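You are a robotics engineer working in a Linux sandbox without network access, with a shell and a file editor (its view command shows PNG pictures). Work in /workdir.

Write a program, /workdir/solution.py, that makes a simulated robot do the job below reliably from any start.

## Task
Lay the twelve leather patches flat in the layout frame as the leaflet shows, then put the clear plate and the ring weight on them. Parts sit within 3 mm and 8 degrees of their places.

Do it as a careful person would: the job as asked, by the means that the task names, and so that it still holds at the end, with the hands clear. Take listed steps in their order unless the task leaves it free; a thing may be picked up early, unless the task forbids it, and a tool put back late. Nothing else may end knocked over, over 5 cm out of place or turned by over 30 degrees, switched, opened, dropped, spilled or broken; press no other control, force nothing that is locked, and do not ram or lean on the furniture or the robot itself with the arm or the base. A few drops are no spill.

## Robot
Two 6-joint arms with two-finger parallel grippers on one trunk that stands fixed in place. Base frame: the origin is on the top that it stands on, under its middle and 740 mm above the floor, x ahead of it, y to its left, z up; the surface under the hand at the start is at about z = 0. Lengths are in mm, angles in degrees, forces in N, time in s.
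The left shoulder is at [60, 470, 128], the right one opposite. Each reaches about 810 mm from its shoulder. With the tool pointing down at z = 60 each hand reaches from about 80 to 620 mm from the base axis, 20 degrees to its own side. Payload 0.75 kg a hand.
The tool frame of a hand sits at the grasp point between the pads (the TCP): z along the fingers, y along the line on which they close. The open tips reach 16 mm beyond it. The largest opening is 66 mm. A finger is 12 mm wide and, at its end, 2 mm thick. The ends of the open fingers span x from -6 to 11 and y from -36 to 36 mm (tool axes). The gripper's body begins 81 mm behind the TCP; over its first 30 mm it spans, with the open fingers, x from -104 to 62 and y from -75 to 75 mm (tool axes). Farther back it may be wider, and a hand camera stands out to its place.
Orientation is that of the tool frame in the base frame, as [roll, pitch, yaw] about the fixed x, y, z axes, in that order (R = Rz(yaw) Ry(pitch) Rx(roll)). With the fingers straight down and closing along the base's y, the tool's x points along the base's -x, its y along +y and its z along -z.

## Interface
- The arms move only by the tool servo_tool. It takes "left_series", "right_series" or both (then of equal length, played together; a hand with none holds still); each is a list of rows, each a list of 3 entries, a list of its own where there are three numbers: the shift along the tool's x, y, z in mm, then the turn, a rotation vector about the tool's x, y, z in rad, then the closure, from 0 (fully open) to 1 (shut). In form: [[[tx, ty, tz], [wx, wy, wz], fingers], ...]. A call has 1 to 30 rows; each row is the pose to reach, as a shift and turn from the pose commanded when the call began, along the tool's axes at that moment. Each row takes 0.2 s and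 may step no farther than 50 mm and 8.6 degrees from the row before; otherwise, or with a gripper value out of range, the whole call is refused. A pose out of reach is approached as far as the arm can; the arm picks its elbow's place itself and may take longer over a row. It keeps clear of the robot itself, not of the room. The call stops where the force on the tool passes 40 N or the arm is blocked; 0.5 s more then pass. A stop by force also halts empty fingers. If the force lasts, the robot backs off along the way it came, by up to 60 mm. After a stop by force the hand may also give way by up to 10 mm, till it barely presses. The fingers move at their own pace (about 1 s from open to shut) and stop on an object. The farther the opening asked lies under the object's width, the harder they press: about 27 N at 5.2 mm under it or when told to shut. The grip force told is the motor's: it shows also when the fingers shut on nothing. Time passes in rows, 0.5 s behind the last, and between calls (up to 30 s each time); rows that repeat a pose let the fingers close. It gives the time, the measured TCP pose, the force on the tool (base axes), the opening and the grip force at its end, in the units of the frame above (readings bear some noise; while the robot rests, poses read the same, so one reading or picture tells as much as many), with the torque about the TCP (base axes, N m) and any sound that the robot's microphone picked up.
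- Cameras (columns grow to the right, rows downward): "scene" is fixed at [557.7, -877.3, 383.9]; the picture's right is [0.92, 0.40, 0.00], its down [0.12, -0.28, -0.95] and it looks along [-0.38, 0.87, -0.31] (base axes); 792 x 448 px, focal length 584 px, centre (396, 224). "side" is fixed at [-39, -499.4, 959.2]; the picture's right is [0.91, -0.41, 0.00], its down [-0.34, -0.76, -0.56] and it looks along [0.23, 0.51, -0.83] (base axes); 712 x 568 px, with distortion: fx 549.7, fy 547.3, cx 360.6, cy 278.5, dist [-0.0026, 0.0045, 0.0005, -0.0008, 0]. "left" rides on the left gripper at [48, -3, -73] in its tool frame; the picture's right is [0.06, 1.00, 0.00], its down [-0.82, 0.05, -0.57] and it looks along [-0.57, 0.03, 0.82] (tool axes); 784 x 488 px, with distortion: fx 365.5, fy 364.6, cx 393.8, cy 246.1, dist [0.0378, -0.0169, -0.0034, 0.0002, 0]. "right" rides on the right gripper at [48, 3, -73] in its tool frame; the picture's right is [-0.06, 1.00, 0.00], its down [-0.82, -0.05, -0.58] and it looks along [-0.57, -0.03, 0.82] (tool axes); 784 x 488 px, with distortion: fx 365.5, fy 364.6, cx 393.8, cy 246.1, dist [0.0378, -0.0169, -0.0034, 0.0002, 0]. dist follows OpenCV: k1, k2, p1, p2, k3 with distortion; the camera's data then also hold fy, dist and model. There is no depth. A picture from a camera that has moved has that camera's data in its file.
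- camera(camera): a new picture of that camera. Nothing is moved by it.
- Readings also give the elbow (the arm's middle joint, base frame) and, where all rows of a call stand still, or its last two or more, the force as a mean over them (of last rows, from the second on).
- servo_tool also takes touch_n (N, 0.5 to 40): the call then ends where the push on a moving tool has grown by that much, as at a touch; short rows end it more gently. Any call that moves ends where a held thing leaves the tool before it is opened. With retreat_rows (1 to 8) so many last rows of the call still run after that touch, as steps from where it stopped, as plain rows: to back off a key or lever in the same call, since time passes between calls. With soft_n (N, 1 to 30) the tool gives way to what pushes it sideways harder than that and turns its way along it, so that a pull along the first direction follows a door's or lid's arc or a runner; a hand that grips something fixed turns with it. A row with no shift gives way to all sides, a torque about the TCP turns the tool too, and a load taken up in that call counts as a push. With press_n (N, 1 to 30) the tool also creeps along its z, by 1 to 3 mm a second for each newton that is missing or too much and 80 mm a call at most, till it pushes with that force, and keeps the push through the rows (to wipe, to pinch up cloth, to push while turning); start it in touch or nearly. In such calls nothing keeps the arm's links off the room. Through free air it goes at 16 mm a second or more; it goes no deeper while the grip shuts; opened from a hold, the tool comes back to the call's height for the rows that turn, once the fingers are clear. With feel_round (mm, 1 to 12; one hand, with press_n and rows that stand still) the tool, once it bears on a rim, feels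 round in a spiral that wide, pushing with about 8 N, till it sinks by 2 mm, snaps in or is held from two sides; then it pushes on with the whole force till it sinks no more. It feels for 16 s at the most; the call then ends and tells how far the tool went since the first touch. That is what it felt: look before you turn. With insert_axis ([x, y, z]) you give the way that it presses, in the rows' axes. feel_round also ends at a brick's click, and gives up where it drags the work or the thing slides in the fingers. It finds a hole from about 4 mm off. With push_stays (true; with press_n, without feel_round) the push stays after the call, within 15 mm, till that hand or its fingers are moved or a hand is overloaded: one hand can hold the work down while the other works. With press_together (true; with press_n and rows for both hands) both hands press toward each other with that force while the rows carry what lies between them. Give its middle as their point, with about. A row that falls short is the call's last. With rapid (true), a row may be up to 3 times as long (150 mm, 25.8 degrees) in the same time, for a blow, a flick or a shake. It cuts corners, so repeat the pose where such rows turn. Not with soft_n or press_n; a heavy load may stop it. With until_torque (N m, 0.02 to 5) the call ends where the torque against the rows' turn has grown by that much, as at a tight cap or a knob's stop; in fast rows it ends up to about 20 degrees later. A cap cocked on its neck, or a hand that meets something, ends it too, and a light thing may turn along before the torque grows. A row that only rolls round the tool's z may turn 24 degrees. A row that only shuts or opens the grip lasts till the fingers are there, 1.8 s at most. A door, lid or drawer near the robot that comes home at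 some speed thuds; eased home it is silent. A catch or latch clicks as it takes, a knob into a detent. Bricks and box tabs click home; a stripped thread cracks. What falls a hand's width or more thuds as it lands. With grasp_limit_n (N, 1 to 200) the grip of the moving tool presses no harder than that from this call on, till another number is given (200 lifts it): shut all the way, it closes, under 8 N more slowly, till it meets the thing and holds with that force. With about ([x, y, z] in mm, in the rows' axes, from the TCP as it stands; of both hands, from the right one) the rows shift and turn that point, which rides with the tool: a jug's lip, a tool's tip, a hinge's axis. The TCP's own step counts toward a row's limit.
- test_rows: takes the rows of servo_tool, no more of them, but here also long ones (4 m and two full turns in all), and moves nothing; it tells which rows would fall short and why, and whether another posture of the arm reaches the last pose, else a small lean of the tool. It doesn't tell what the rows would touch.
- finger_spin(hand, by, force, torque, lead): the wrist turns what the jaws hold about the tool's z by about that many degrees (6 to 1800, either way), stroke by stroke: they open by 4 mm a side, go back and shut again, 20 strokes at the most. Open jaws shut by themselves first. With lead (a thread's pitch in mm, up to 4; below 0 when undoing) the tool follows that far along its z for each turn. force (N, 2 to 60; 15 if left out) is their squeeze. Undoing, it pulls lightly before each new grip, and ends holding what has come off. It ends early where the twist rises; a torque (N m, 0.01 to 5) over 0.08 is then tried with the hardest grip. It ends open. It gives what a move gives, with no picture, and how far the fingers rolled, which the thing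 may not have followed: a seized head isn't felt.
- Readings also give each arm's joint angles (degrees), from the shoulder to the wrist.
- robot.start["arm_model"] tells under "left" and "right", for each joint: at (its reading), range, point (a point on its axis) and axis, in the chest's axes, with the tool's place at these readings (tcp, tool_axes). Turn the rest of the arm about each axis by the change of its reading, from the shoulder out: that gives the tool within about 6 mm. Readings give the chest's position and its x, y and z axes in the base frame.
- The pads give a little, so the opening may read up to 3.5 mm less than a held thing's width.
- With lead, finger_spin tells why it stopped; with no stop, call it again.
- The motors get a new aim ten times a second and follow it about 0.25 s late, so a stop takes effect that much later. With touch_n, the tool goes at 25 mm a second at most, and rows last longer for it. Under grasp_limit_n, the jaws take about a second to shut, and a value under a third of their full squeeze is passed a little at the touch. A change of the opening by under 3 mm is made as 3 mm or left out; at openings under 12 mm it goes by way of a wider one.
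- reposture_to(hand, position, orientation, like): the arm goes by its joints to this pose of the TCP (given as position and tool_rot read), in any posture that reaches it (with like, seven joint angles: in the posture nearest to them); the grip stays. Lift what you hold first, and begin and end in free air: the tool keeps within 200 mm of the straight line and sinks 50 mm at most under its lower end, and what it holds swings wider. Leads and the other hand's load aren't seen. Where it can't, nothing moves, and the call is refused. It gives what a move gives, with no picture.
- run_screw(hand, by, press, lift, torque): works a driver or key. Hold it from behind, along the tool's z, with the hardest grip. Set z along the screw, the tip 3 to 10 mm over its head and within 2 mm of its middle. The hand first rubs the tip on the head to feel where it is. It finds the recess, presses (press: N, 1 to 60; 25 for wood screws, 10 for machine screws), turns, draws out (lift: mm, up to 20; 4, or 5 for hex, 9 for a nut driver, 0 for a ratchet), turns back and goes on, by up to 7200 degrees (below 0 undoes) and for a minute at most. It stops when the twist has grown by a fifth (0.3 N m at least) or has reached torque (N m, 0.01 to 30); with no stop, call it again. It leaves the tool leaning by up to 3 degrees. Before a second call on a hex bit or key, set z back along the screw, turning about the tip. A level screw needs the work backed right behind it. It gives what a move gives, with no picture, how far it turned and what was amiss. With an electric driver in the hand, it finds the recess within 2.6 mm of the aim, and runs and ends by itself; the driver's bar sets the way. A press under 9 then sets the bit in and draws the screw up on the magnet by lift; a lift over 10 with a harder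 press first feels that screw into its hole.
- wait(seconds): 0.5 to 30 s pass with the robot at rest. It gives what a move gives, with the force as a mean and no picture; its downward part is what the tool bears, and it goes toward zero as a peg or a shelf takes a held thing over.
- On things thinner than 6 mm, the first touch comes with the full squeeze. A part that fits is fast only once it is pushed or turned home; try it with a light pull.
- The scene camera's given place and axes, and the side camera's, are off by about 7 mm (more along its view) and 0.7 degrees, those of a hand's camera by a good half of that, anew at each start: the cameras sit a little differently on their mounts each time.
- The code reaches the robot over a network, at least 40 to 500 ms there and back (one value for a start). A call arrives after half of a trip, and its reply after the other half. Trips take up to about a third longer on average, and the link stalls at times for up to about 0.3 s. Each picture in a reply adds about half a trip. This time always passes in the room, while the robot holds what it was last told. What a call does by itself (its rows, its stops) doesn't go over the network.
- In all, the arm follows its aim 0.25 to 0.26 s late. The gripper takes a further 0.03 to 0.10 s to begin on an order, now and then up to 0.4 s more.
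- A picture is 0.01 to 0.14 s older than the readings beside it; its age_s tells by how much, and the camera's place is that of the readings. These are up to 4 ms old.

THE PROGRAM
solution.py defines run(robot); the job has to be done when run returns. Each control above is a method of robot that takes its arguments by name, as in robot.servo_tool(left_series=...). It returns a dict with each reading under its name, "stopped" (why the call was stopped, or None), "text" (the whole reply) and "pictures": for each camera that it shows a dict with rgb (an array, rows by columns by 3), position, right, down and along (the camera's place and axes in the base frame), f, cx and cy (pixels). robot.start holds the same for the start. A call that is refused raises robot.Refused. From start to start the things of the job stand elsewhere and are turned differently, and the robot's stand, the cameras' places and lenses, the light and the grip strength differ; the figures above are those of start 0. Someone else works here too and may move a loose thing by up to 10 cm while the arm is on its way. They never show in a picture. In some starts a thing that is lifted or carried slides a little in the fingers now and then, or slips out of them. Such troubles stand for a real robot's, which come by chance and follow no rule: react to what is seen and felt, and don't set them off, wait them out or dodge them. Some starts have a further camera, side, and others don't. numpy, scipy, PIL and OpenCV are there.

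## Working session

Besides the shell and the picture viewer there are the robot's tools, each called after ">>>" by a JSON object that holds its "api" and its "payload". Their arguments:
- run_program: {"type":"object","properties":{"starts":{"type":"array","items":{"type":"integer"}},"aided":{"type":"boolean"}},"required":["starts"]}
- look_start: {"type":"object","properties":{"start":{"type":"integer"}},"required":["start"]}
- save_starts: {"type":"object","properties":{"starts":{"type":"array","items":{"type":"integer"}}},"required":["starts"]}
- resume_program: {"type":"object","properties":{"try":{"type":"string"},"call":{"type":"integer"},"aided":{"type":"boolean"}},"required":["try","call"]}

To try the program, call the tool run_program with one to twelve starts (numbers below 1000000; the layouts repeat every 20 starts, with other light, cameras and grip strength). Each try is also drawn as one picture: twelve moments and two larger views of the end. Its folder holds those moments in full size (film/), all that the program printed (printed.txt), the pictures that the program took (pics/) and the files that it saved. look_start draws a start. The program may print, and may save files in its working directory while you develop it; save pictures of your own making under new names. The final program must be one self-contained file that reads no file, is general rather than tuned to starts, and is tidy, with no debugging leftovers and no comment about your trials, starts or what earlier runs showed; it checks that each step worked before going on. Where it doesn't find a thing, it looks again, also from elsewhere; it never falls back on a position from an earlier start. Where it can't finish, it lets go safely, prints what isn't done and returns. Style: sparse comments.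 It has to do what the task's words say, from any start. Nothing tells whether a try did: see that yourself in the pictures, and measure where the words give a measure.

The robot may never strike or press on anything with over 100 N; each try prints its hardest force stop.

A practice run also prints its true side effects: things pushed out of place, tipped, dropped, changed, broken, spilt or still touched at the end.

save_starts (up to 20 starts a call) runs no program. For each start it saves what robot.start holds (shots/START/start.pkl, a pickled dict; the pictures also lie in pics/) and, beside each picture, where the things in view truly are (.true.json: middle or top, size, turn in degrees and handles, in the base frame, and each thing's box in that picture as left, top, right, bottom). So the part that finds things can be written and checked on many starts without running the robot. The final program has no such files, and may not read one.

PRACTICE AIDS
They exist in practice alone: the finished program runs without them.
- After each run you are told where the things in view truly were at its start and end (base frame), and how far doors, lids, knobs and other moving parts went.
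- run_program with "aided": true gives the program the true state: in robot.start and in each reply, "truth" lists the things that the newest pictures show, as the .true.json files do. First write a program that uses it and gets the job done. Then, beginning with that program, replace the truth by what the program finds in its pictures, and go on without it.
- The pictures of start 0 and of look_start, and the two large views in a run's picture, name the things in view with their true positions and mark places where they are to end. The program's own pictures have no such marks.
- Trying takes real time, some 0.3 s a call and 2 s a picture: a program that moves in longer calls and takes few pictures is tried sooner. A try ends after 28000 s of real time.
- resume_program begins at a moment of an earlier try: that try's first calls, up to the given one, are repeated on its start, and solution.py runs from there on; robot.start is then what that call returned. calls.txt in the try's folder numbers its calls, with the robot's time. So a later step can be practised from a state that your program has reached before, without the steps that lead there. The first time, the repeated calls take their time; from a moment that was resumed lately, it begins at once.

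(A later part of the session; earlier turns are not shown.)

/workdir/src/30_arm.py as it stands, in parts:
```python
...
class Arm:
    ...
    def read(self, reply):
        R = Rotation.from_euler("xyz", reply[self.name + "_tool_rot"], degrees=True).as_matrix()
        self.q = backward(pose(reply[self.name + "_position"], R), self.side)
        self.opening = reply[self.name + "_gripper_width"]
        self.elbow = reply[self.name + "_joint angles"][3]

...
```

View /workdir/tmp/a.jpg

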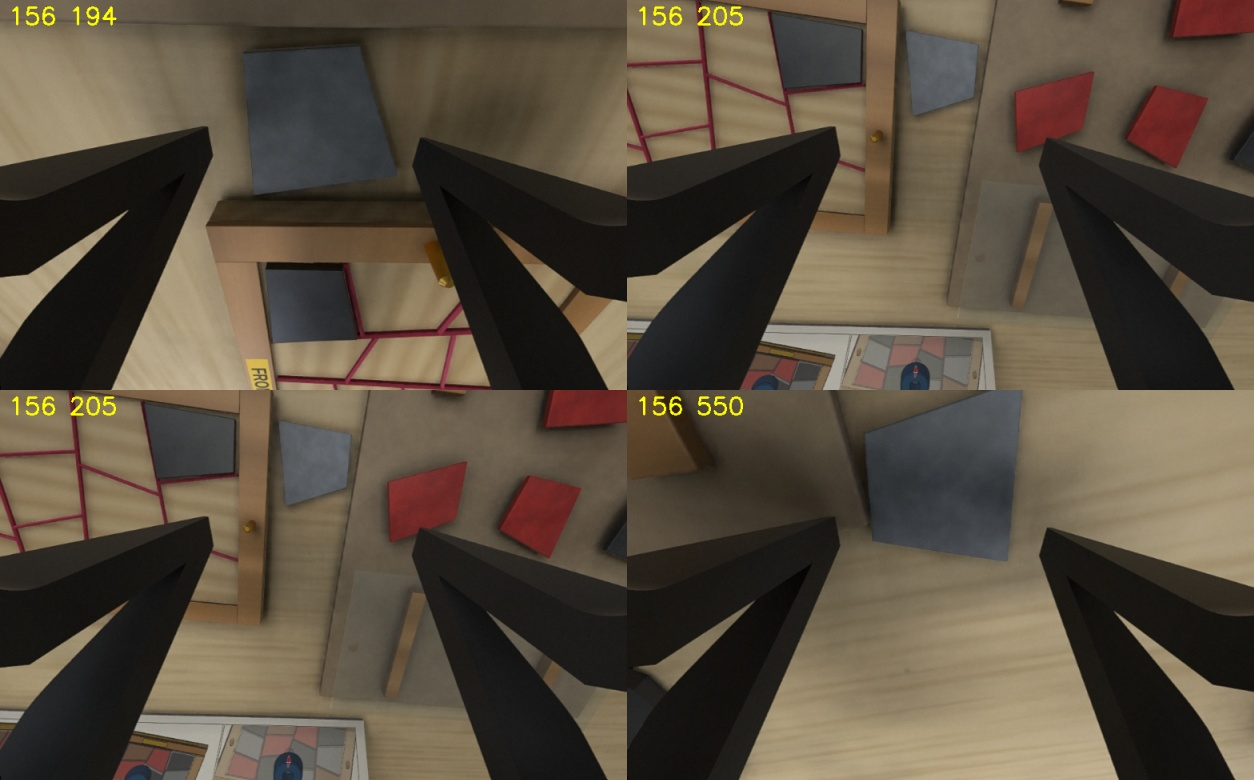

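```bash
cd /workdir && wc -l src/*.py && cat mk.sh && ls tmp/bak && diff -r src tmp/bak/src_053 | head -40
```

```text
   89 src/00_head.py
   36 src/05_hand.py
  287 src/10_things.py
  309 src/20_vision.py
  382 src/30_arm.py
  246 src/40_table.py
  388 src/50_job.py
  104 src/90_debug.py
 1841 total
#!/bin/bash
# mk.sh [final]
cd /workdir; if [ "$1" = final ]; then cat src/[0-8]*.py > solution.py; else cat src/[0-9]*.py $1 > solution.py; fi
solution_046.py
src_022
src_023
src_024
src_032
src_033
src_044
src_046
src_053
diff -r src/50_job.py tmp/bak/src_053/50_job.py
125c125
<             upright = hand_pose(carry(goal, [0, 0, -110]), yaw_of(goal) + 180)
---
>             upright = hand_pose([*spot, goal[2, 3] + 25], yaw_of(goal) + 180)
```

```bash
cd /workdir && cat src/50_job.py
```

```text
# ---------------------------------------------------------------- the job

RELAY_COST, FLIP_TURN = 40., 108.


class Job(Table):
    def seats(self, part):
        """The poses in the frame that are right for a part. The plate keeps its way round."""
        if part is self.ring:
            return [self.plate.rest @ seat for seat in part.seats]
        return [min(part.seats, key=lambda seat: abs(shift_between(self.frame.pose @ seat, part.pose)[5]))]

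    def free_spot(self, part):
        """A place on the bare table that both arms reach, to hand a part over; None if there is none."""
        spots = np.array([[x, y] for x in range(40, 470, 10) for y in range(-150, 160, 10)], float)
        radius = norm(part.corners, axis=1).max()
        room = np.min([*[-room_inside(corners, spots) - radius - 12 for corners, _ in self.obstacles(part)],
                       *[norm(spots - p, axis=1) - 60 for p in self.bad_spots],
                       *[565 - norm(spots - SHOULDER[:2] * [1, side], axis=1) for side in (1, -1)],
                       norm(spots, axis=1) - radius - 75], 0)
        return spots[room.argmax()] if room.max() > -8 else None

    def grasp_pose(self, arm, part, grip, obstacles):
        """The tool's pose for a grip, raised till the fingertips clear what is under them, and how awkward it is."""
        wanted = resting(part.pose) @ grip.tool
        T = arm.eased(wanted)
        fingers = finger_points(T, grip.width + grip.play)
        floor = part.pose[2, 3] if part.pose[2, 3] < BOARD_Z + 3 else BOARD_Z
        by = max(.5 - min(clearance(fingers, obstacles, grip.play / 8), fingers[:, 2].min() - floor), 0)
        lean, T = abs(turn_of((inv(wanted) @ T)[:3, :3])), raised(T, by)
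        return T, 8 * by + 50 * max(by - 2.8, 0) + 12 * lean[0] + 3 * lean[1] + 400 * (headroom(T, obstacles) < 10)

    def plan(self, part):
        """The arm and the grip that best take a part to its seat, or else to where the other arm can."""
        seats = [self.frame.pose @ seat for seat in self.seats(part)]
        spot, obstacles, options = self.free_spot(part), self.obstacles(part), []
        relay = RELAY_COST * (1 + 2 * part.heavy) if spot is not None and norm(part.pose[:2, 3] - spot) > 50 else np.inf
        grips = part.grips + part.flip_grips if part.face_down and np.isinf(relay) else part.grips
        for arm, grip in product(self.arms, grips):
            start, cost = self.grasp_pose(arm, part, grip, obstacles)
            cost += grip.cost + arm.strain(start, part.lift, part.heavy)
            if np.isfinite(cost):
                options.append((cost, arm, grip, start))
        best = (np.inf, None, None)
        for cost, arm, grip, start in sorted(options, key=lambda option: option[0]):
            if cost < best[0] and not part.face_down:
                cost += min(relay, *[arm.strain(seat @ grip.tool, part.lift, part.heavy) for seat in seats])
            if cost < best[0] and self.has_room(arm, start):
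                best = cost, arm, grip
        if best[1] is None:
            raise Missing("the %s is out of reach" % part.name)
        return best[1:]

    def fetch(self, part):
        arm, grip = self.plan(part)
        self.use(arm)
        arm.closure = 1 - (grip.width + grip.play) / FULL_OPENING
        hover = resting(part.pose) @ grip.tool
        self.travel(arm, arm.at_height(hover, self.clear_height(arm, hover, hover)))
        before, view = part.pose, self.look(arm)
        if part in self.patches:
            self.identify(view, part)
        self.sight(view, part)
        if abs(shift_between(before, part.pose)).max() > 8:
            raise Trouble("the %s lies elsewhere than it seemed" % part.name)
        grip.cost += 15
        for above, across in ((part.height + 5 if part is not self.plate else 20, 3), (2.5, grip.play / 6)):
            goal = self.grasp_pose(arm, part, grip, self.obstacles(part))[0]
            if part.stray:
                arm.lower(raised(goal, above))
            arm.move(raised(goal, above), step=12.)
            if not arm.settle(raised(goal, above), across, 2., 2., tries=20):
                raise Trouble("the hand does not come to rest at the %s" % part.name)
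            if above > 3:
                self.sight(self.look(arm), part)
        if part.stray and not part.heavy and part.pose[2, 3] < PEDESTAL_Z - 3:
            arm.touch_down(goal)
        else:
            arm.descend(goal, 1. + part.stray)
        hold = inv(arm.tool) @ resting(part.pose)
        arm.grip(0, grasp_limit_n=part.squeeze)
        hold[1, 3] = inv(grip.tool)[1, 3]
        arm.set_load(part, hold)
        part.lost = True
        if abs(arm.opening - grip.width + 2) > 6:
            raise Unseen("the grip on the %s is %.0f mm wide" % (part.name, arm.opening))
        grip.cost -= 15
        arm.move(arm.at_height(arm.tool, self.clear_height(arm, arm.tool, arm.tool)), step=12.)

    def release(self, arm, play):
        """Let go, and draw the fingers straight up."""
        part, T = arm.load, arm.tool @ arm.hold
        arm.grip(arm.opening + play)
        arm.set_load(None)
        self.estimate.put(part, T, spread(3, 3, 2, 4))
        arm.move(raised(arm.tool, 8), arm.at_height(arm.tool, self.clear_height(arm, arm.tool, arm.tool)), step=12.)

    def set_down(self, arm):
        """Put the load on the bare table, or else back where it was taken from."""
        part, spot = arm.load, self.free_spot(arm.load)
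        place = resting(part.pose)
        if spot is not None:
            turned = {by: level([*spot, 0], yaw_of(self.frame.pose) + by) for by in range(-165, 181, 15)}
            costs = {by: arm.strain(T @ inv(arm.hold), CARRY_Z, bend=30) + abs(by) / 4 for by, T in turned.items()}
            places = (turned[by] for by in sorted(costs, key=costs.get) if np.isfinite(costs[by]))
            place = next((T for T in places if self.has_room(arm, T @ inv(arm.hold))), place)
        goal = arm.at_height(place @ inv(arm.hold), place[2, 3] + (0 if part.heavy else 1))
        self.travel(arm, raised(goal, 26))
        try:
            arm.lower(raised(goal, 5))
            arm.descend(goal, 6.)
        except Trouble:
            self.bad_spots.append(place[:2, 3])
            raise
        self.release(arm, 14)
        self.estimate.put(part, level([*part.pose[:2, 3], place[2, 3]], yaw_of(part.pose)), spread(4, .2, .05, 5))

    def plan_flip(self, arm, spot):
        """Tool poses over a spot: upright, and tipped as low as may be. None if the arm cannot take them."""
        tipped = pose(R=arm.hold[:3, :3].T @ turn([0, -FLIP_TURN, 0])) @ pose([0, 0, 10])
        obstacles, ways = self.obstacles(arm.load), []
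        for yaw in range(0, 360, 10):
            goal = level([*spot, 0], yaw) @ tipped
            goal = raised(goal, 8 - headroom(goal, obstacles))
            upright = hand_pose(carry(goal, [0, 0, -110]), yaw_of(goal) + 180)
            cost = goal[2, 3] + arm.strain(goal, 40) + arm.strain(upright)
            wrist = carry(goal, [0, 0, -HAND])
            if np.isfinite(cost) and wrist[2] > goal[2, 3] and norm(wrist[:2]) > 190 and np.allclose(goal, arm.eased(goal)):
                ways.append((cost, upright, goal))
        return next((way[1:] for way in sorted(ways, key=lambda way: way[0]) if self.has_room(arm, way[1])), None)

    def flip(self, arm):
        """Tip a patch that is face down beyond upright, so that it sinks face up when it is let go."""
        patch, spot = arm.load, self.free_spot(arm.load)
        way = spot is not None and self.plan_flip(arm, spot)
        if not way:
            return self.set_down(arm)
        upright, goal = way
        self.travel(arm, upright)
        arm.move(raised(goal, 40))
        arm.lower(goal)
        arm.grip(FULL_OPENING)
        arm.set_load(None)
        patch.turn_over()
        patch.pose, patch.lost = level([*spot, 0], 0), True
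        arm.move(raised(goal, 40), upright)

    def line_up(self, arm, seat):
        """Bring the load exactly over its seat, as the camera shows them both. Gives the tool's pose for the seat."""
        part = arm.load
        across, angle = (.9, .4) if part.heavy else (.7, .9)
        for slack in np.linspace(1, 1.7, 9):
            T = self.sight(self.look(arm), self.frame) @ seat
            goal, point = arm.at_height(T @ inv(arm.hold), T[2, 3] + part.poise), arm.hold[:3, 3]
            miss = shift_between(arm.tool @ arm.hold, goal @ arm.hold)
            worst = max(norm(miss[:2]) / across, -miss[2] / 1.8, abs(miss[5]) / angle, norm(miss[3:5]) / 1.5)
            if worst < slack and miss[2] < 1.8:
                return T @ inv(arm.hold)
            if norm(miss[:2]) > 15:
                self.travel(arm, raised(goal, part.lift - part.poise))
            elif norm(miss[:3]) > 9 or norm(miss[:2]) > 3:
                arm.move(raised(goal, 5), step=10.)
            else:
                arm.settle(goal, across * .6, 1.3, angle * .6, tries=16, point=point)
        raise Trouble("the %s does not line up" % part.name)

    def thread(self, arm, goal):
        """Lower the load over the pins or the post."""
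        part, hold = arm.load, arm.hold
        for height in np.arange(part.poise - 11, 4, -12):
            arm.descend(raised(goal, height), 3.)
            if height > part.poise - 12:
                self.look(arm)
                slid = shift_between(hold, arm.hold)
                if norm(slid[:3]) > 3 or norm(slid[3:5]) > 2:
                    raise Trouble("the %s caught on its way down" % part.name)
        arm.descend(raised(goal, -2), 3.5)

    def deliver(self, arm):
        part = arm.load
        self.use(arm)
        if part.face_down:
            return self.flip(arm)
        strain, seat = min(((arm.strain(self.frame.pose @ seat @ inv(arm.hold), part.lift, bend=31), seat)
                            for seat in self.seats(part)), key=lambda option: option[0])
        if np.isinf(strain):
            if not part.heavy:
                self.sight(self.look_down(arm, *self.frame.pose[:2, 3] + [-40, 40 * arm.side]), self.frame)
            return self.set_down(arm)
        goal = self.frame.pose @ seat @ inv(arm.hold)
        self.travel(arm, arm.at_height(goal, self.clear_height(arm, goal, goal)))
        goal = self.line_up(arm, seat @ part.aim)
        if part.heavy:
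            self.thread(arm, goal)
        self.release(arm, 20 if part.heavy else 4.5)
        part.pose = self.frame.pose @ seat

    def hover_over(self, part):
        """Bring a camera over a part, unless one is there."""
        goal = hand_pose([*part.pose[:2, 3], part.pose[2, 3] + part.lift + 25 * part.heavy], yaw_of(self.frame.pose))
        for arm in self.arms:
            if norm(carry(arm.tool, TIPS)[:2] - part.pose[:2, 3]) < 25 and tilt_of(arm.tool) > 168:
                return arm
        arm = self.arms[int(part.pose[1, 3] > 0)]
        self.use(arm)
        self.travel(arm, arm.within_reach(goal, lean=20))
        return arm

    def nudge(self, arm, patch, T, seat):
        """Slide a patch that rides on a rib into its cell, under the shut fingertips."""
        corner = patch.corners[patch.room(inv(self.frame.pose) @ T).argmin()]
        start, end = (carry(P, [*corner * .35, patch.height]) for P in (T, seat))
        way = np.r_[(end - start)[:2], 0]
        goal = pose(start, arm.tool[:3, :3]) @ pose(-TIPS)
        arm.closure = 1.
        arm.move(raised(goal, 8), step=12.)
        arm.settle(raised(goal, 3), 3, 1.5, 5)
        arm.descend(raised(goal, -2), 4.5)
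        touch, push = carry(arm.tool, TIPS), way
        for _ in range(4):
            arm.move(pose([*(touch - start + push)[:2], -3]) @ goal, step=1., touching=True)
            short = norm(way) + .5 - (carry(arm.tool, TIPS) - touch) @ unit(way)
            if short < .5:
                break
            push = push + unit(way) * min(short, 2.5)
        patch.pose = seat
        self.withdraw(arm)

    def topple(self, ring):
        """Turn a ring that stands on its rim so far that it sinks onto a face when it is let go."""
        arm = self.hover_over(ring)
        self.sight(self.look(arm), ring)
        middle, yaw = carry(ring.pose, [0, 0, ring.height / 2]), np.arctan2(ring.pose[1, 2], ring.pose[0, 2]) / RAD
        ways = [[hand_pose(middle, yaw + by, pitch, 10) for pitch in pitches]
                for by in (0, 180) for pitches in ((-20, 35), (35, -20))]
        obstacles = self.obstacles(ring)
        start, end = min(ways, key=lambda way: sum(arm.strain(T, 45) + 100 * (headroom(T, obstacles) < 10) for T in way))
        self.travel(arm, raised(start, 45))
        self.sight(self.look(arm), ring)
        start, end = (pose(carry(ring.pose, [0, 0, ring.height / 2]) - middle) @ T for T in (start, end))
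        arm.settle(raised(start, 20), 3, 3, 3)
        arm.descend(start, 3.)
        ring.lost = True
        arm.grip(0, grasp_limit_n=ring.squeeze)
        arm.move(raised(start, 10), raised(end, 10), step=10.)
        arm.descend(raised(end, 2), 4.)
        arm.grip(FULL_OPENING)
        self.withdraw(arm)

    def check(self, part, seat):
        """Look at a part that is about at its seat. It counts as laid only if it lies well."""
        arm = self.hover_over(part)
        view = self.look(arm)
        frame = self.sight(view.without(part, part.pose), self.frame)
        if part is self.ring:
            view = view.without(self.plate, frame @ self.plate.rest)
        guess = inv(self.frame.pose) @ part.pose
        guess = frame @ level([*guess[:2, 3], seat[2, 3]], yaw_of(guess))
        seen = best_fit(view, part, guess, (spread(1.5, .2, .2, 3), NARROW), (spread(2, 2, 3, 3), NARROW),
                        (spread(4, 2, 3, 5), WIDE))
        if not seen:
            part.lost = True
            raise Trouble("the %s is not seen in the frame" % part.name)
        rest = inv(frame) @ seen.pose
        if part.lies_well(rest):
            part.rest = rest
            return
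        self.estimate.put(part, seen.pose, spread(1, 1, 1.5, 2))
        part.misfits += 1
        if not part.heavy and part.misfits % 4:
            self.nudge(arm, part, seen.pose, frame @ seat)

    def near_seat(self, part):
        for seat in () if part.face_down else self.seats(part):
            miss = shift_between(self.frame.pose @ seat, part.pose)
            if norm(miss[:2]) < 7 and abs(miss[2]) < 6 and (abs(miss[5]) < 10 or part is self.ring):
                return seat

    def step(self, part):
        """Do whatever comes next for a part."""
        holder = next((arm for arm in self.arms if arm.load is part), None)
        if self.frame.lost:
            self.find(self.frame)
        elif holder:
            self.deliver(holder)
        elif part.lost:
            self.find(part)
        elif part is self.ring and tilt_of(part.pose) > 60:
            self.topple(part)
        elif self.near_seat(part) is not None and (part.misfits == 0 or not part.heavy and part.misfits % 4):
            self.check(part, self.near_seat(part))
        else:
            self.fetch(part)
            part.misfits = 0

    def recover(self, trouble):
        """Find out what the hands still hold. A load that is held badly is put down."""
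        for arm in self.arms:
            if arm.load:
                arm.call("wait", seconds=.5)
                if arm.opening < max(arm.held_opening - 10, 8):
                    part, T = arm.load, arm.tool @ arm.hold
                    arm.set_load(None)
                    part.pose = T
                elif isinstance(trouble, Unseen):
                    self.let_go(arm)
            if not arm.load and arm.closure > 0:
                self.withdraw(arm)

    def let_go(self, arm):
        """Put the load down if it has been lifted; failing that, leave it on whatever is under it."""
        part = arm.load
        if arm.lowest(arm.tool) > part.pose[2, 3] + 5 or norm((arm.tool @ arm.hold - part.pose)[:2, 3]) > 15:
            with suppress(Trouble):
                self.set_down(arm)
        if arm.load and arm.lowest(arm.tool) > CARRY_Z - 8:
            with suppress(Trouble):
                arm.lower(arm.at_height(arm.tool, 0))
        if arm.load:
            self.release(arm, 14)
        part.lost = True

    def insist(self, action, *arguments):
        """Repeat an action till it goes through."""
        for _ in range(8):
            try:
                return action(*arguments)
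            except Missing:
                raise
            except Trouble as trouble:
                reason = str(trouble)
                with suppress(Trouble):
                    self.recover(trouble)
        raise Missing(reason)

    def bring(self, part):
        for _ in range(24):
            if part.rest is not None:
                return
            self.insist(self.step, part)
        raise Missing("the %s could not be laid" % part.name)

    def review(self):
        """Look over the laid patches. Gives those that are not seen where they were."""
        if self.frame.lost:
            self.find(self.frame)
        x, y = self.frame.pose[:2, 3]
        arm, amiss = self.arms[int(y > 0)], self.patches
        for ahead in (-35, 35):
            view = self.look_down(arm, x + ahead, y)
            frame = self.sight(view, self.frame)
            seen = {p: best_fit(view, p, frame @ p.rest, (spread(.5, .3, .5, 1), (5, 3))) for p in amiss}
            amiss = [p for p in amiss if not seen[p] or norm((inv(frame) @ seen[p].pose - p.rest)[:2, 3]) > 1.2]
        return amiss

    def work(self):
        for arm in self.arms:
            self.insist(self.wake, arm)
        self.insist(self.calibrate)
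        for arm in self.arms:
            self.insist(self.survey, arm)
        for part in self.parts:
            if part.lost:
                self.insist(self.find, part)
        for patch in self.patches:
            self.bring(patch)
        for patch in self.insist(self.review):
            self.estimate.put(patch, self.frame.pose @ patch.rest, spread(2, 1, 1, 3))
            patch.misfits = 0
            self.bring(patch)
        self.bring(self.plate)
        self.bring(self.ring)


def run(robot):
    job = Job(robot)
    try:
        job.work()
    except Trouble as trouble:
        print("stopped:", trouble)
    for arm in job.arms:
        with suppress(Trouble):
            if arm.load:
                job.let_go(arm)
        with suppress(Trouble):
            job.park(arm)
    undone = [part.name for part in job.parts if part.rest is None]
    print("not done: " + ", ".join(undone) if undone else "done")
```

```bash
cd /workdir && ./mk.sh final && python -c "import ast;ast.parse(open('solution.py').read())" && cat src/00_head.py src/05_hand.py src/30_arm.py
```

```text
"""Lay twelve leather patches in the layout frame, then put on the clear plate and the ring weight.

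Poses are 4x4 matrices in the base frame, lengths are in mm and angles in degrees. A "shift" is six
numbers: a move, and a turn about the thing's own origin. The hand cameras find every thing by its
edges, and each sighting also calibrates the arm that made it.
"""
from contextlib import suppress
from copy import copy
from itertools import product

import cv2
import numpy as np
from numpy.linalg import inv, norm
from scipy.spatial.transform import Rotation

RAD = np.pi / 180


class Trouble(Exception):
    """A step did not work."""


class Unseen(Trouble):
    """The fingers do not hold their load as they should."""


class Missing(Trouble):
    """There is nothing left to try."""


def turn(vector):
    return cv2.Rodrigues(np.asarray(vector, float) * RAD)[0]


def turn_of(R):
    return Rotation.from_matrix(R).as_rotvec() / RAD


def pose(p=(0, 0, 0), R=np.eye(3)):
    T = np.eye(4)
    T[:3, :3], T[:3, 3] = R, p
    return T


def level(p, yaw):
    return pose(p, turn([0, 0, yaw]))


def yaw_of(T):
    return np.arctan2(T[1, 0], T[0, 0]) / RAD


def tilt_of(T):
    return np.arccos(np.clip(T[2, 2], -1, 1)) / RAD


def resting(T):
    """T, levelled unless it is clearly tilted."""
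    return level(T[:3, 3], yaw_of(T)) if tilt_of(T) < 7 else T


def carry(T, points):
    return np.asarray(points) @ T[:3, :3].T + T[:3, 3]


def shifted(T, shift):
    return pose(T[:3, 3] + shift[:3], turn(shift[3:]) @ T[:3, :3])


def shift_between(A, B):
    return np.r_[B[:3, 3] - A[:3, 3], turn_of(B[:3, :3] @ A[:3, :3].T)]


def raised(T, dz):
    return pose([0, 0, dz]) @ T


def unit(v):
    return v / norm(v, axis=-1, keepdims=True)


def spread(move, height, tilt, yaw):
    return np.diag(np.square([move, move, height, tilt, tilt, yaw], dtype=float))


def footprint(T, corners):
    return corners @ T[:2, :2].T + T[:2, 3]


# ---------------------------------------------------------------- the hand

DOWN = np.diag([-1., 1., -1.])
TIPS = np.array([3.8, 0, 16.])
FULL_OPENING = 66.
BODY = np.array(list(product(np.linspace(-104, 62, 9), np.linspace(-75, 75, 9), (-81, -111))))


def hand_pose(point, yaw=0., pitch=0., beyond=0.):
    """The tool pointing down with its fingertips at the point, or so far beyond it. Pitch leans the wrist back."""
    return pose(point, turn([0, 0, yaw]) @ turn([0, -pitch, 0]) @ DOWN) @ pose([0, 0, beyond] - TIPS)


def leaned(T, toward, angle):
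    """The tool, turned about its fingertips so that the wrist goes toward a side."""
    return shifted(T @ pose(TIPS), np.r_[0, 0, 0, np.cross([0, 0, angle], toward)]) @ pose(-TIPS)


def finger_corners(opening):
    """Per finger, in the tool frame: up its outer edge, the tip's three corners, up its inner edge."""
    shape = np.array([[14.69, 14.91, -14], [8.81, 1.44, 16], [8.81, 0, 16], [-1.26, 0, 16], [-12.02, 2.95, -14]])
    return [(shape + [0, opening / 2, 0]) * [1, side, 1] for side in (1, -1)]


def finger_points(T, opening):
    """Points along the fingers' edges, down to the corners of their tips."""
    return carry(T, np.vstack([np.linspace(f[i], f[j], 6) for f in finger_corners(opening) for i, j in ((0, 1), (3, 4))]))


class Grip:
    """A way to hold a thing: the tool's pose in the thing's frame, the width held and the play round it."""

    def __init__(self, cost, tool, width, play):
        self.cost, self.tool, self.width, self.play = cost, tool, width, min(play, FULL_OPENING - width)


# ---------------------------------------------------------------- the arms

SHOULDER = np.array([60., 470., 128.])
UPPER_ARM, FOREARM, HAND = np.array([59.55, 0, 300.]), 300., 199.8
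UPPER_LEAN = np.arctan2(UPPER_ARM[0], UPPER_ARM[2])
STRAIGHT = UPPER_LEAN / RAD
TOOL_AXES = np.array([[0, 0, 1.], [0, 1, 0], [-1, 0, 0]])
BACK_ROOM, ELBOW_STOP, LONG_LEVER = 103., 147.5, 480.
# An arm's errors: six joint offsets, six ways to flex, a shift of the camera, a move of the shoulder.
ARM_DOUBT = np.r_[[2.] * 6, [.9] * 6, [.35] * 3, [.15] * 3, [.8] * 3]


def forward(q, side):
    """The tool's pose at six joint angles; side is 1 for the left arm and -1 for the right one."""
    R = turn([0, 0, -side * q[0]]) @ turn([0, q[1], 0])
    elbow = SHOULDER * [1, side, 1] + R @ UPPER_ARM
    R = R @ turn([0, q[2] - 90, 0])
    wrist = elbow + R[:, 0] * FOREARM
    R = R @ turn([-side * q[3], 0, 0]) @ turn([0, q[4], 0]) @ turn([-side * q[5], 0, 0])
    return pose(wrist + R[:, 0] * HAND, R @ TOOL_AXES)


def backward(T, side):
    wrist = T[:3, 3] - T[:3, 2] * HAND - SHOULDER * [1, side, 1]
    upper, out = norm(UPPER_ARM), norm(wrist[:2])
    bend = np.arccos(np.clip((wrist @ wrist - upper ** 2 - FOREARM ** 2) / (2 * upper * FOREARM), -1, 1))
    swing = np.arctan2(wrist[1], wrist[0]) / RAD
    lift = np.arctan2(out, wrist[2]) - np.arctan2(FOREARM * np.sin(bend), upper + FOREARM * np.cos(bend))
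    M = (turn([0, 0, swing]) @ turn([0, (lift + bend) / RAD - 90, 0])).T @ T[:3, :3] @ TOOL_AXES.T
    rest = [lift - UPPER_LEAN, bend + UPPER_LEAN, -side * np.arctan2(M[1, 0], -M[2, 0]),
            np.arccos(np.clip(M[0, 0], -1, 1)), -side * np.arctan2(M[0, 1], M[0, 2])]
    return np.r_[-side * swing, np.array(rest) / RAD]


def joint_error(q, errors):
    upper, fore = np.sin(q[1] * RAD + UPPER_LEAN), np.sin((q[1] + q[2]) * RAD)
    hand = forward(np.r_[0, q[1:]], 1)[0, 2]
    flex = errors[6:12] * [upper, fore, hand, fore, hand, hand]
    return errors[:6] + [0, flex[:3].sum(), flex[3:5].sum(), 0, flex[5], 0]


def true_tool(q, side, errors):
    return pose(errors[18:21]) @ forward(q + joint_error(q, errors), side)


def lever(q):
    return norm(UPPER_ARM) * np.sin(q[1] * RAD + UPPER_LEAN) + FOREARM * np.sin((q[1] + q[2]) * RAD)


class Joints:
    """How far the aim has to lead each joint: by its sag, and by its play in the way that it turns."""

    def __init__(self):
        self.ways = np.zeros(6)
        self.learnt = np.zeros((6, 2))
        self.P = np.tile(np.diag([.5, .1]) ** 2, (6, 1, 1))

    def lead(self, q, ways):
        play = np.array([.15, .3 + .0018 * lever(q), .4, .08, .22, .13])
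        sag = np.array([0, .0025 * lever(q), .4, 0, 0, 0])
        return ways * np.maximum(play + self.learnt[:, 1], 0) + self.learnt[:, 0] - sag

    def unsettle(self, by):
        self.P += np.diag([.04 + by, .015 + by / 4]) ** 2

    def learn(self, miss):
        for j in np.flatnonzero(abs(self.ways) > .9):
            h = np.array([1, self.ways[j]])
            gain = self.P[j] @ h / (h @ self.P[j] @ h + .16 ** 2)
            self.learnt[j] = np.clip(self.learnt[j] + gain * miss[j], [-3, -.5], [3, 1])
            self.P[j] -= np.outer(gain, h @ self.P[j])


class Estimate:
    """A Kalman filter over the errors of both arms and the poses of the things."""

    def __init__(self, things):
        self.things = things
        size = len(ARM_DOUBT)
        self.arm_slots = {1: slice(0, size), -1: slice(size, 2 * size)}
        for i, thing in enumerate(things):
            thing.slot = slice(2 * size + 6 * i, 2 * size + 6 * i + 6)
        self.forget()

    def forget(self):
        self.errors = np.zeros(2 * len(ARM_DOUBT))
        self.P = np.diag(np.r_[ARM_DOUBT, ARM_DOUBT, np.ones(6 * len(self.things))] ** 2)
        for thing in self.things:
            thing.pose, thing.lost = None, True

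    def put(self, thing, T, doubt):
        thing.pose, thing.rest, thing.lost = T, None, False
        self.P[thing.slot], self.P[:, thing.slot] = 0, 0
        self.P[thing.slot, thing.slot] = doubt

    def loosen(self, thing, doubt):
        self.P[thing.slot, thing.slot] += doubt

    def effect(self, arm, point):
        """How each error of the arm shifts a point that rides with its camera."""
        H, errors, here = np.zeros((6, len(self.P))), arm.errors, pose(point)
        local = inv(arm.camera) @ here
        for i, step in enumerate(np.eye(len(errors)) * .01):
            H[:, arm.slot.start + i] = shift_between(here, arm.camera_with(errors + step) @ local) * 100
        return H

    def expect(self, arm, thing):
        H = -self.effect(arm, thing.pose[:3, 3])
        H[:, thing.slot] = np.eye(6)
        return H, H @ self.P @ H.T + arm.unmodelled

    def tension(self, arm, thing, seen):
        H, S = self.expect(arm, thing)
        give = inv(np.eye(6) + seen.info @ S)
        return H, S, give, give @ (seen.pull + seen.info @ shift_between(thing.pose, seen.pose))

    def surprises(self, arm, thing, seen):
        _, S, _, force = self.tension(arm, thing, seen)
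        return force @ S @ force > 30

    def learn(self, arm, thing, seen):
        H, _, give, force = self.tension(arm, thing, seen)
        gain = self.P @ H.T
        step = gain @ force
        self.P -= gain @ give @ seen.info @ gain.T
        self.P = (self.P + self.P.T) / 2
        self.P[arm.slot, arm.slot] += np.diag((ARM_DOUBT * .012) ** 2)
        self.errors += step[:len(self.errors)]
        for other in self.things:
            if other.pose is not None:
                other.pose = shifted(other.pose, step[other.slot])

    def reload(self, arm):
        """A change of load bends the arm anew."""
        self.P[arm.slot, arm.slot] += np.diag(np.r_[[0] * 6, [.4] * 6, [0] * 9] ** 2)


def camera_pose(picture):
    axes = np.array([picture[k] for k in ("right", "down", "along")]).T
    return pose(picture["position"], Rotation.from_matrix(axes).as_matrix())


class Arm:
    """One arm. Its poses are true ones: the readings, corrected by the estimate of its errors.

    load is the thing in its fingers, and hold the pose of that thing in the tool frame.
    """

    def __init__(self, robot, name, estimate):
        self.robot, self.name, self.estimate = robot, name, estimate
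        self.side = 1 if name == "left" else -1
        self.slot = estimate.arm_slots[self.side]
        self.read(robot.start)
        self.mount = inv(forward(self.q, self.side)) @ camera_pose(robot.start["pictures"][name])
        self.wood = np.zeros(2, np.float32)
        self.unmodelled = spread(.3, .3, .1, .1)
        self.aim, self.closure, self.joints = self.q.copy(), 0., Joints()
        self.load = self.hold = self.held_opening = self.known = None

    def read(self, reply):
        R = Rotation.from_euler("xyz", reply[self.name + "_tool_rot"], degrees=True).as_matrix()
        self.q = backward(pose(reply[self.name + "_position"], R), self.side)
        self.opening = reply[self.name + "_gripper_width"]
        self.elbow = reply[self.name + "_joint angles"][3]

    @property
    def errors(self):
        return self.estimate.errors[self.slot]

    @property
    def tool(self):
        return true_tool(self.q, self.side, self.errors)

    def camera_with(self, errors):
        return true_tool(self.q, self.side, errors) @ shifted(self.mount, errors[12:18])

    @property
    def camera(self):
        key = self.errors.tobytes(), self.mount.tobytes(), self.q.tobytes()
        if self.known is None or self.known[0] != key:
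            self.known = key, self.camera_with(self.errors)
        return self.known[1]

    def joints_for(self, T):
        true = q = backward(pose(-self.errors[18:21]) @ T, self.side)
        for _ in range(3):
            q = true - joint_error(q, self.errors)
        return q

    def strain(self, T, lift=0., heavy=False, bend=36.):
        """How awkward it is to hold the tool at T and up to lift above it; infinite where it is out of reach."""
        for q in (self.joints_for(raised(T, lift)), self.joints_for(T)):
            if not (q[2] > bend and 12 < q[4] < 120 and abs(q[3]) < 80 and abs(q[5]) < 166):
                return np.inf
        return abs(q[5]) / 40 + abs(q[3]) / 4 + max(50 - q[2], 0) / 3 + heavy * max(lever(q) - LONG_LEVER, 0) / 2

    def lowest(self, T):
        """The height of the lowest point of the fingers and their load, with the tool at T."""
        points = [finger_points(T, self.opening)]
        if self.load:
            points.append(carry(T @ self.hold, np.c_[self.load.corners, np.zeros(len(self.load.corners))]))
        return np.vstack(points)[:, 2].min()

    def at_height(self, T, z):
        return raised(T, z - self.lowest(T))

    def outward(self, T):
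        return unit(np.r_[T[:2, 3] - SHOULDER[:2] * [1, self.side], 0])

    def within_reach(self, T, lean=0):
        """T, leaned in by so much at most and then drawn in, till the arm reaches it."""
        inward = -self.outward(T)
        while self.joints_for(T)[2] < 40:
            T, lean = leaned(T, inward, 1) if lean > 0 else pose(5 * inward) @ T, lean - 1
        return T

    def eased(self, T):
        """T, leaned out till the elbow is off its stop and clear of the wall behind."""
        outward = self.outward(T)
        for _ in range(70):
            swing, lift, elbow = self.joints_for(T)[:3] * RAD
            behind = (20 - UPPER_ARM[2] * np.sin(lift)) * np.sin(swing) + 30 * np.cos(swing)
            if behind < BACK_ROOM and elbow < ELBOW_STOP * RAD:
                break
            T = leaned(T, outward, .5)
        return T

    def call(self, control, **arguments):
        try:
            reply = getattr(self.robot, control)(**arguments)
        except self.robot.Refused as refusal:
            raise Trouble("%s arm: %s" % (self.name, refusal)) from None
        self.read(reply)
        return reply

    def series(self, aims):
        origin = inv(forward(self.aim, self.side))
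        rows = [origin @ forward(q, self.side) for q in aims]
        return {self.name + "_series": [[T[:3, 3].tolist(), (turn_of(T[:3, :3]) * RAD).tolist(), self.closure] for T in rows]}

    def clears_trunk(self, T):
        """Whether the tool can go down to T, and a little nearer to the trunk."""
        near = pose(-4 * unit(T[:3, 3] * [1, 1, 0]) - [0, 0, 4]) @ T
        aims = [*np.linspace(self.aim, self.joints_for(raised(near, 90)), 5)[1:], self.joints_for(near)]
        return "fall short" not in self.robot.test_rows(**self.series(aims))["text"]

    def send(self, aims, **options):
        reply = self.call("servo_tool", **self.series(aims), **options)
        self.aim = aims[-1]
        if reply["stopped"]:
            self.aim = self.q.copy()
            self.joints.unsettle(1.)
            raise Trouble("%s arm: %s" % (self.name, reply["stopped"]))

    def follow(self, path, ways=None, touching=False):
        """Run through joint angles, aiming beyond them by the play and the sag of the joints."""
        ways, last, aims = self.joints.ways if ways is None else ways, self.q, [self.aim]
        self.joints.unsettle(.012 * abs(path[-1] - self.q)[:5].max())
        for q in path:
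            ways = np.clip(ways + (q - last) / .05, -1, 1)
            aim, last = q + self.joints.lead(q, ways), q
            gap = shift_between(forward(aims[-1], self.side), forward(aim, self.side))
            parts = int(max(norm(gap[:3]) / 45, norm(gap[3:]) / 8)) + 1
            aims += list(np.linspace(aims[-1], aim, parts + 1)[1:])
        for i in range(1, len(aims), 30):
            self.send(aims[i:i + 30])
        self.joints.ways = ways
        if not touching:
            self.joints.learn(last - self.q)

    def go_to(self, q):
        """Set the aim anew, in absolute terms."""
        goal = forward(q, self.side)
        angles = Rotation.from_matrix(goal[:3, :3]).as_euler("xyz", degrees=True)
        self.call("reposture_to", hand=self.name, position=goal[:3, 3].tolist(), orientation=angles.tolist())
        self.aim = q

    def fold(self):
        """Bend a stretched arm. Its elbow gives way in the right direction only while it is lowered briskly."""
        swing, slant, roll = self.q[0], self.q[1] + (self.q[2] - STRAIGHT) / 2, self.q[5]

        def posture(lower, bend):
            lift, elbow = slant + lower - bend / 2, STRAIGHT + bend
            return np.array([swing, lift, elbow, 0, 180 - lift - elbow, roll])

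        for attempt in range(10):
            with suppress(Trouble):
                if self.elbow < STRAIGHT + 2:
                    self.send([posture(0, 0)] * min(attempt, 4) + [posture(4, 0), posture(8, 3), posture(9, 8)])
                    self.go_to(posture(8, 8))
                if self.elbow > STRAIGHT + 1:
                    self.send([posture(4, 12), posture(6, 24), posture(6, 34)])
            if self.elbow > STRAIGHT + 15:
                return
            self.go_to(posture(0, 6))
        raise Trouble("the %s arm stays stretched" % self.name)

    def move(self, *goals, step=28., touching=False):
        """Straight lines through the goals, the wrist rolling by the way that is open to it."""
        path, here, q0 = [], self.tool, self.q
        step = min(step, 14.) if self.burdened() else step
        for goal in map(self.eased, goals):
            if np.isinf(self.strain(goal, bend=27)):
                raise Trouble("the %s arm cannot reach %s" % (self.name, goal[:3, 3].round()))
            q1 = self.joints_for(goal)
            lean = np.cross(here[:3, 2], goal[:3, 2])
            lean = lean * np.arcsin(min(norm(lean), 1)) / max(norm(lean), 1e-9) / RAD
            turning = norm(lean) + abs(q1[5] - q0[5] - q1[0] + q0[0]) + abs(q1[3] - q0[3]) / 2
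            count = int(max(norm(goal[:3, 3] - here[:3, 3]) / step, turning / 5, abs(q1 - q0).max() / 6)) + 1
            for part in np.arange(1, count + 1) / count:
                q = self.joints_for(self.eased(shifted(here, np.r_[goal[:3, 3] - here[:3, 3], lean] * part)))
                path.append(np.r_[q[:5], q0[5] + (q1[5] - q0[5]) * part])
            here, q0 = goal, q1
        floor = min(self.tool[2, 3], here[2, 3]) - 12
        while len(path) > 1 and self.burdened() and not touching:
            self.follow([path.pop(0)])
            if self.tool[2, 3] < floor:
                raise Trouble("the %s arm sinks under its load" % self.name)
        self.follow(path, touching=touching)

    def burdened(self):
        """Whether the shoulder is near the most that it can lift."""
        return self.load is not None and self.load.heavy and lever(self.q) > LONG_LEVER + 30

    def descend(self, goal, slack):
        """Go down to the goal, bearing only lightly on whatever the hand meets there."""
        for beyond in (.5, 2, 3.5):
            self.move(raised(goal, -beyond), step=8., touching=True)
            if self.tool[2, 3] - goal[2, 3] < slack:
                return
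        raise Trouble("the %s hand met something on its way down" % self.name)

    def lower(self, goal):
        """Descend by short steps, where anything may be in the way."""
        for above in np.arange(0, self.tool[2, 3] - goal[2, 3] - 3, 7)[::-1]:
            self.descend(raised(goal, above), 3.)

    def touch_down(self, goal):
        """Feel for the surface about the goal, then take the weight off the fingertips."""
        self.descend(goal, 2.5)
        with suppress(Trouble):
            for beyond in (1.5, 3, 4.5):
                self.descend(raised(goal, -beyond), 1.5)
        self.follow([self.q], np.zeros(6))

    def settle(self, goal, across=1., height=1., angle=1., tries=8, point=TIPS):
        """Correct by the readings till a point of the tool is at its place in the goal."""
        for attempt in range(tries + 1):
            miss = shift_between(self.tool @ pose(point), goal @ pose(point))
            if norm(miss[:2]) < across and abs(miss[2]) < height and abs(miss[5]) < angle and norm(miss[3:5]) < 1.2:
                return True
            if attempt == tries:
                return False
            q = self.by_wrist(miss, point)
            rest = shift_between(true_tool(q, self.side, self.errors) @ pose(point), goal @ pose(point))
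            if abs(rest[2]) > height or norm(rest[3:5]) > 1:
                q = self.joints_for(goal)
            self.follow([np.where(abs(q - self.q) < .06, self.q, q)], np.zeros(6))

    def by_wrist(self, miss, point):
        """Joint angles that mend a small miss with the wrist alone, which is finer than the arm."""
        here = self.tool @ pose(point)
        J = [shift_between(here, true_tool(self.q + e, self.side, self.errors) @ pose(point)) for e in np.eye(6)[3:] * .1]
        return self.q + np.r_[0, 0, 0, .1 * np.linalg.solve(np.array(J).T[[0, 1, 5]], miss[[0, 1, 5]])]

    def grip(self, opening, **options):
        self.closure = float(np.clip(1 - opening / FULL_OPENING, 0, 1))
        try:
            self.send([self.aim] * 2, **options)
        except Trouble:
            self.send([self.aim] * 2, **options)

    def look(self):
        return View(self.robot.camera(camera=self.name)["pictures"][self.name], self)

    def set_load(self, thing, hold=None):
        if (thing or self.load).heavy:
            self.joints.unsettle(.4)
            self.estimate.reload(self)
        self.load, self.hold, self.held_opening = thing, hold, self.opening
```

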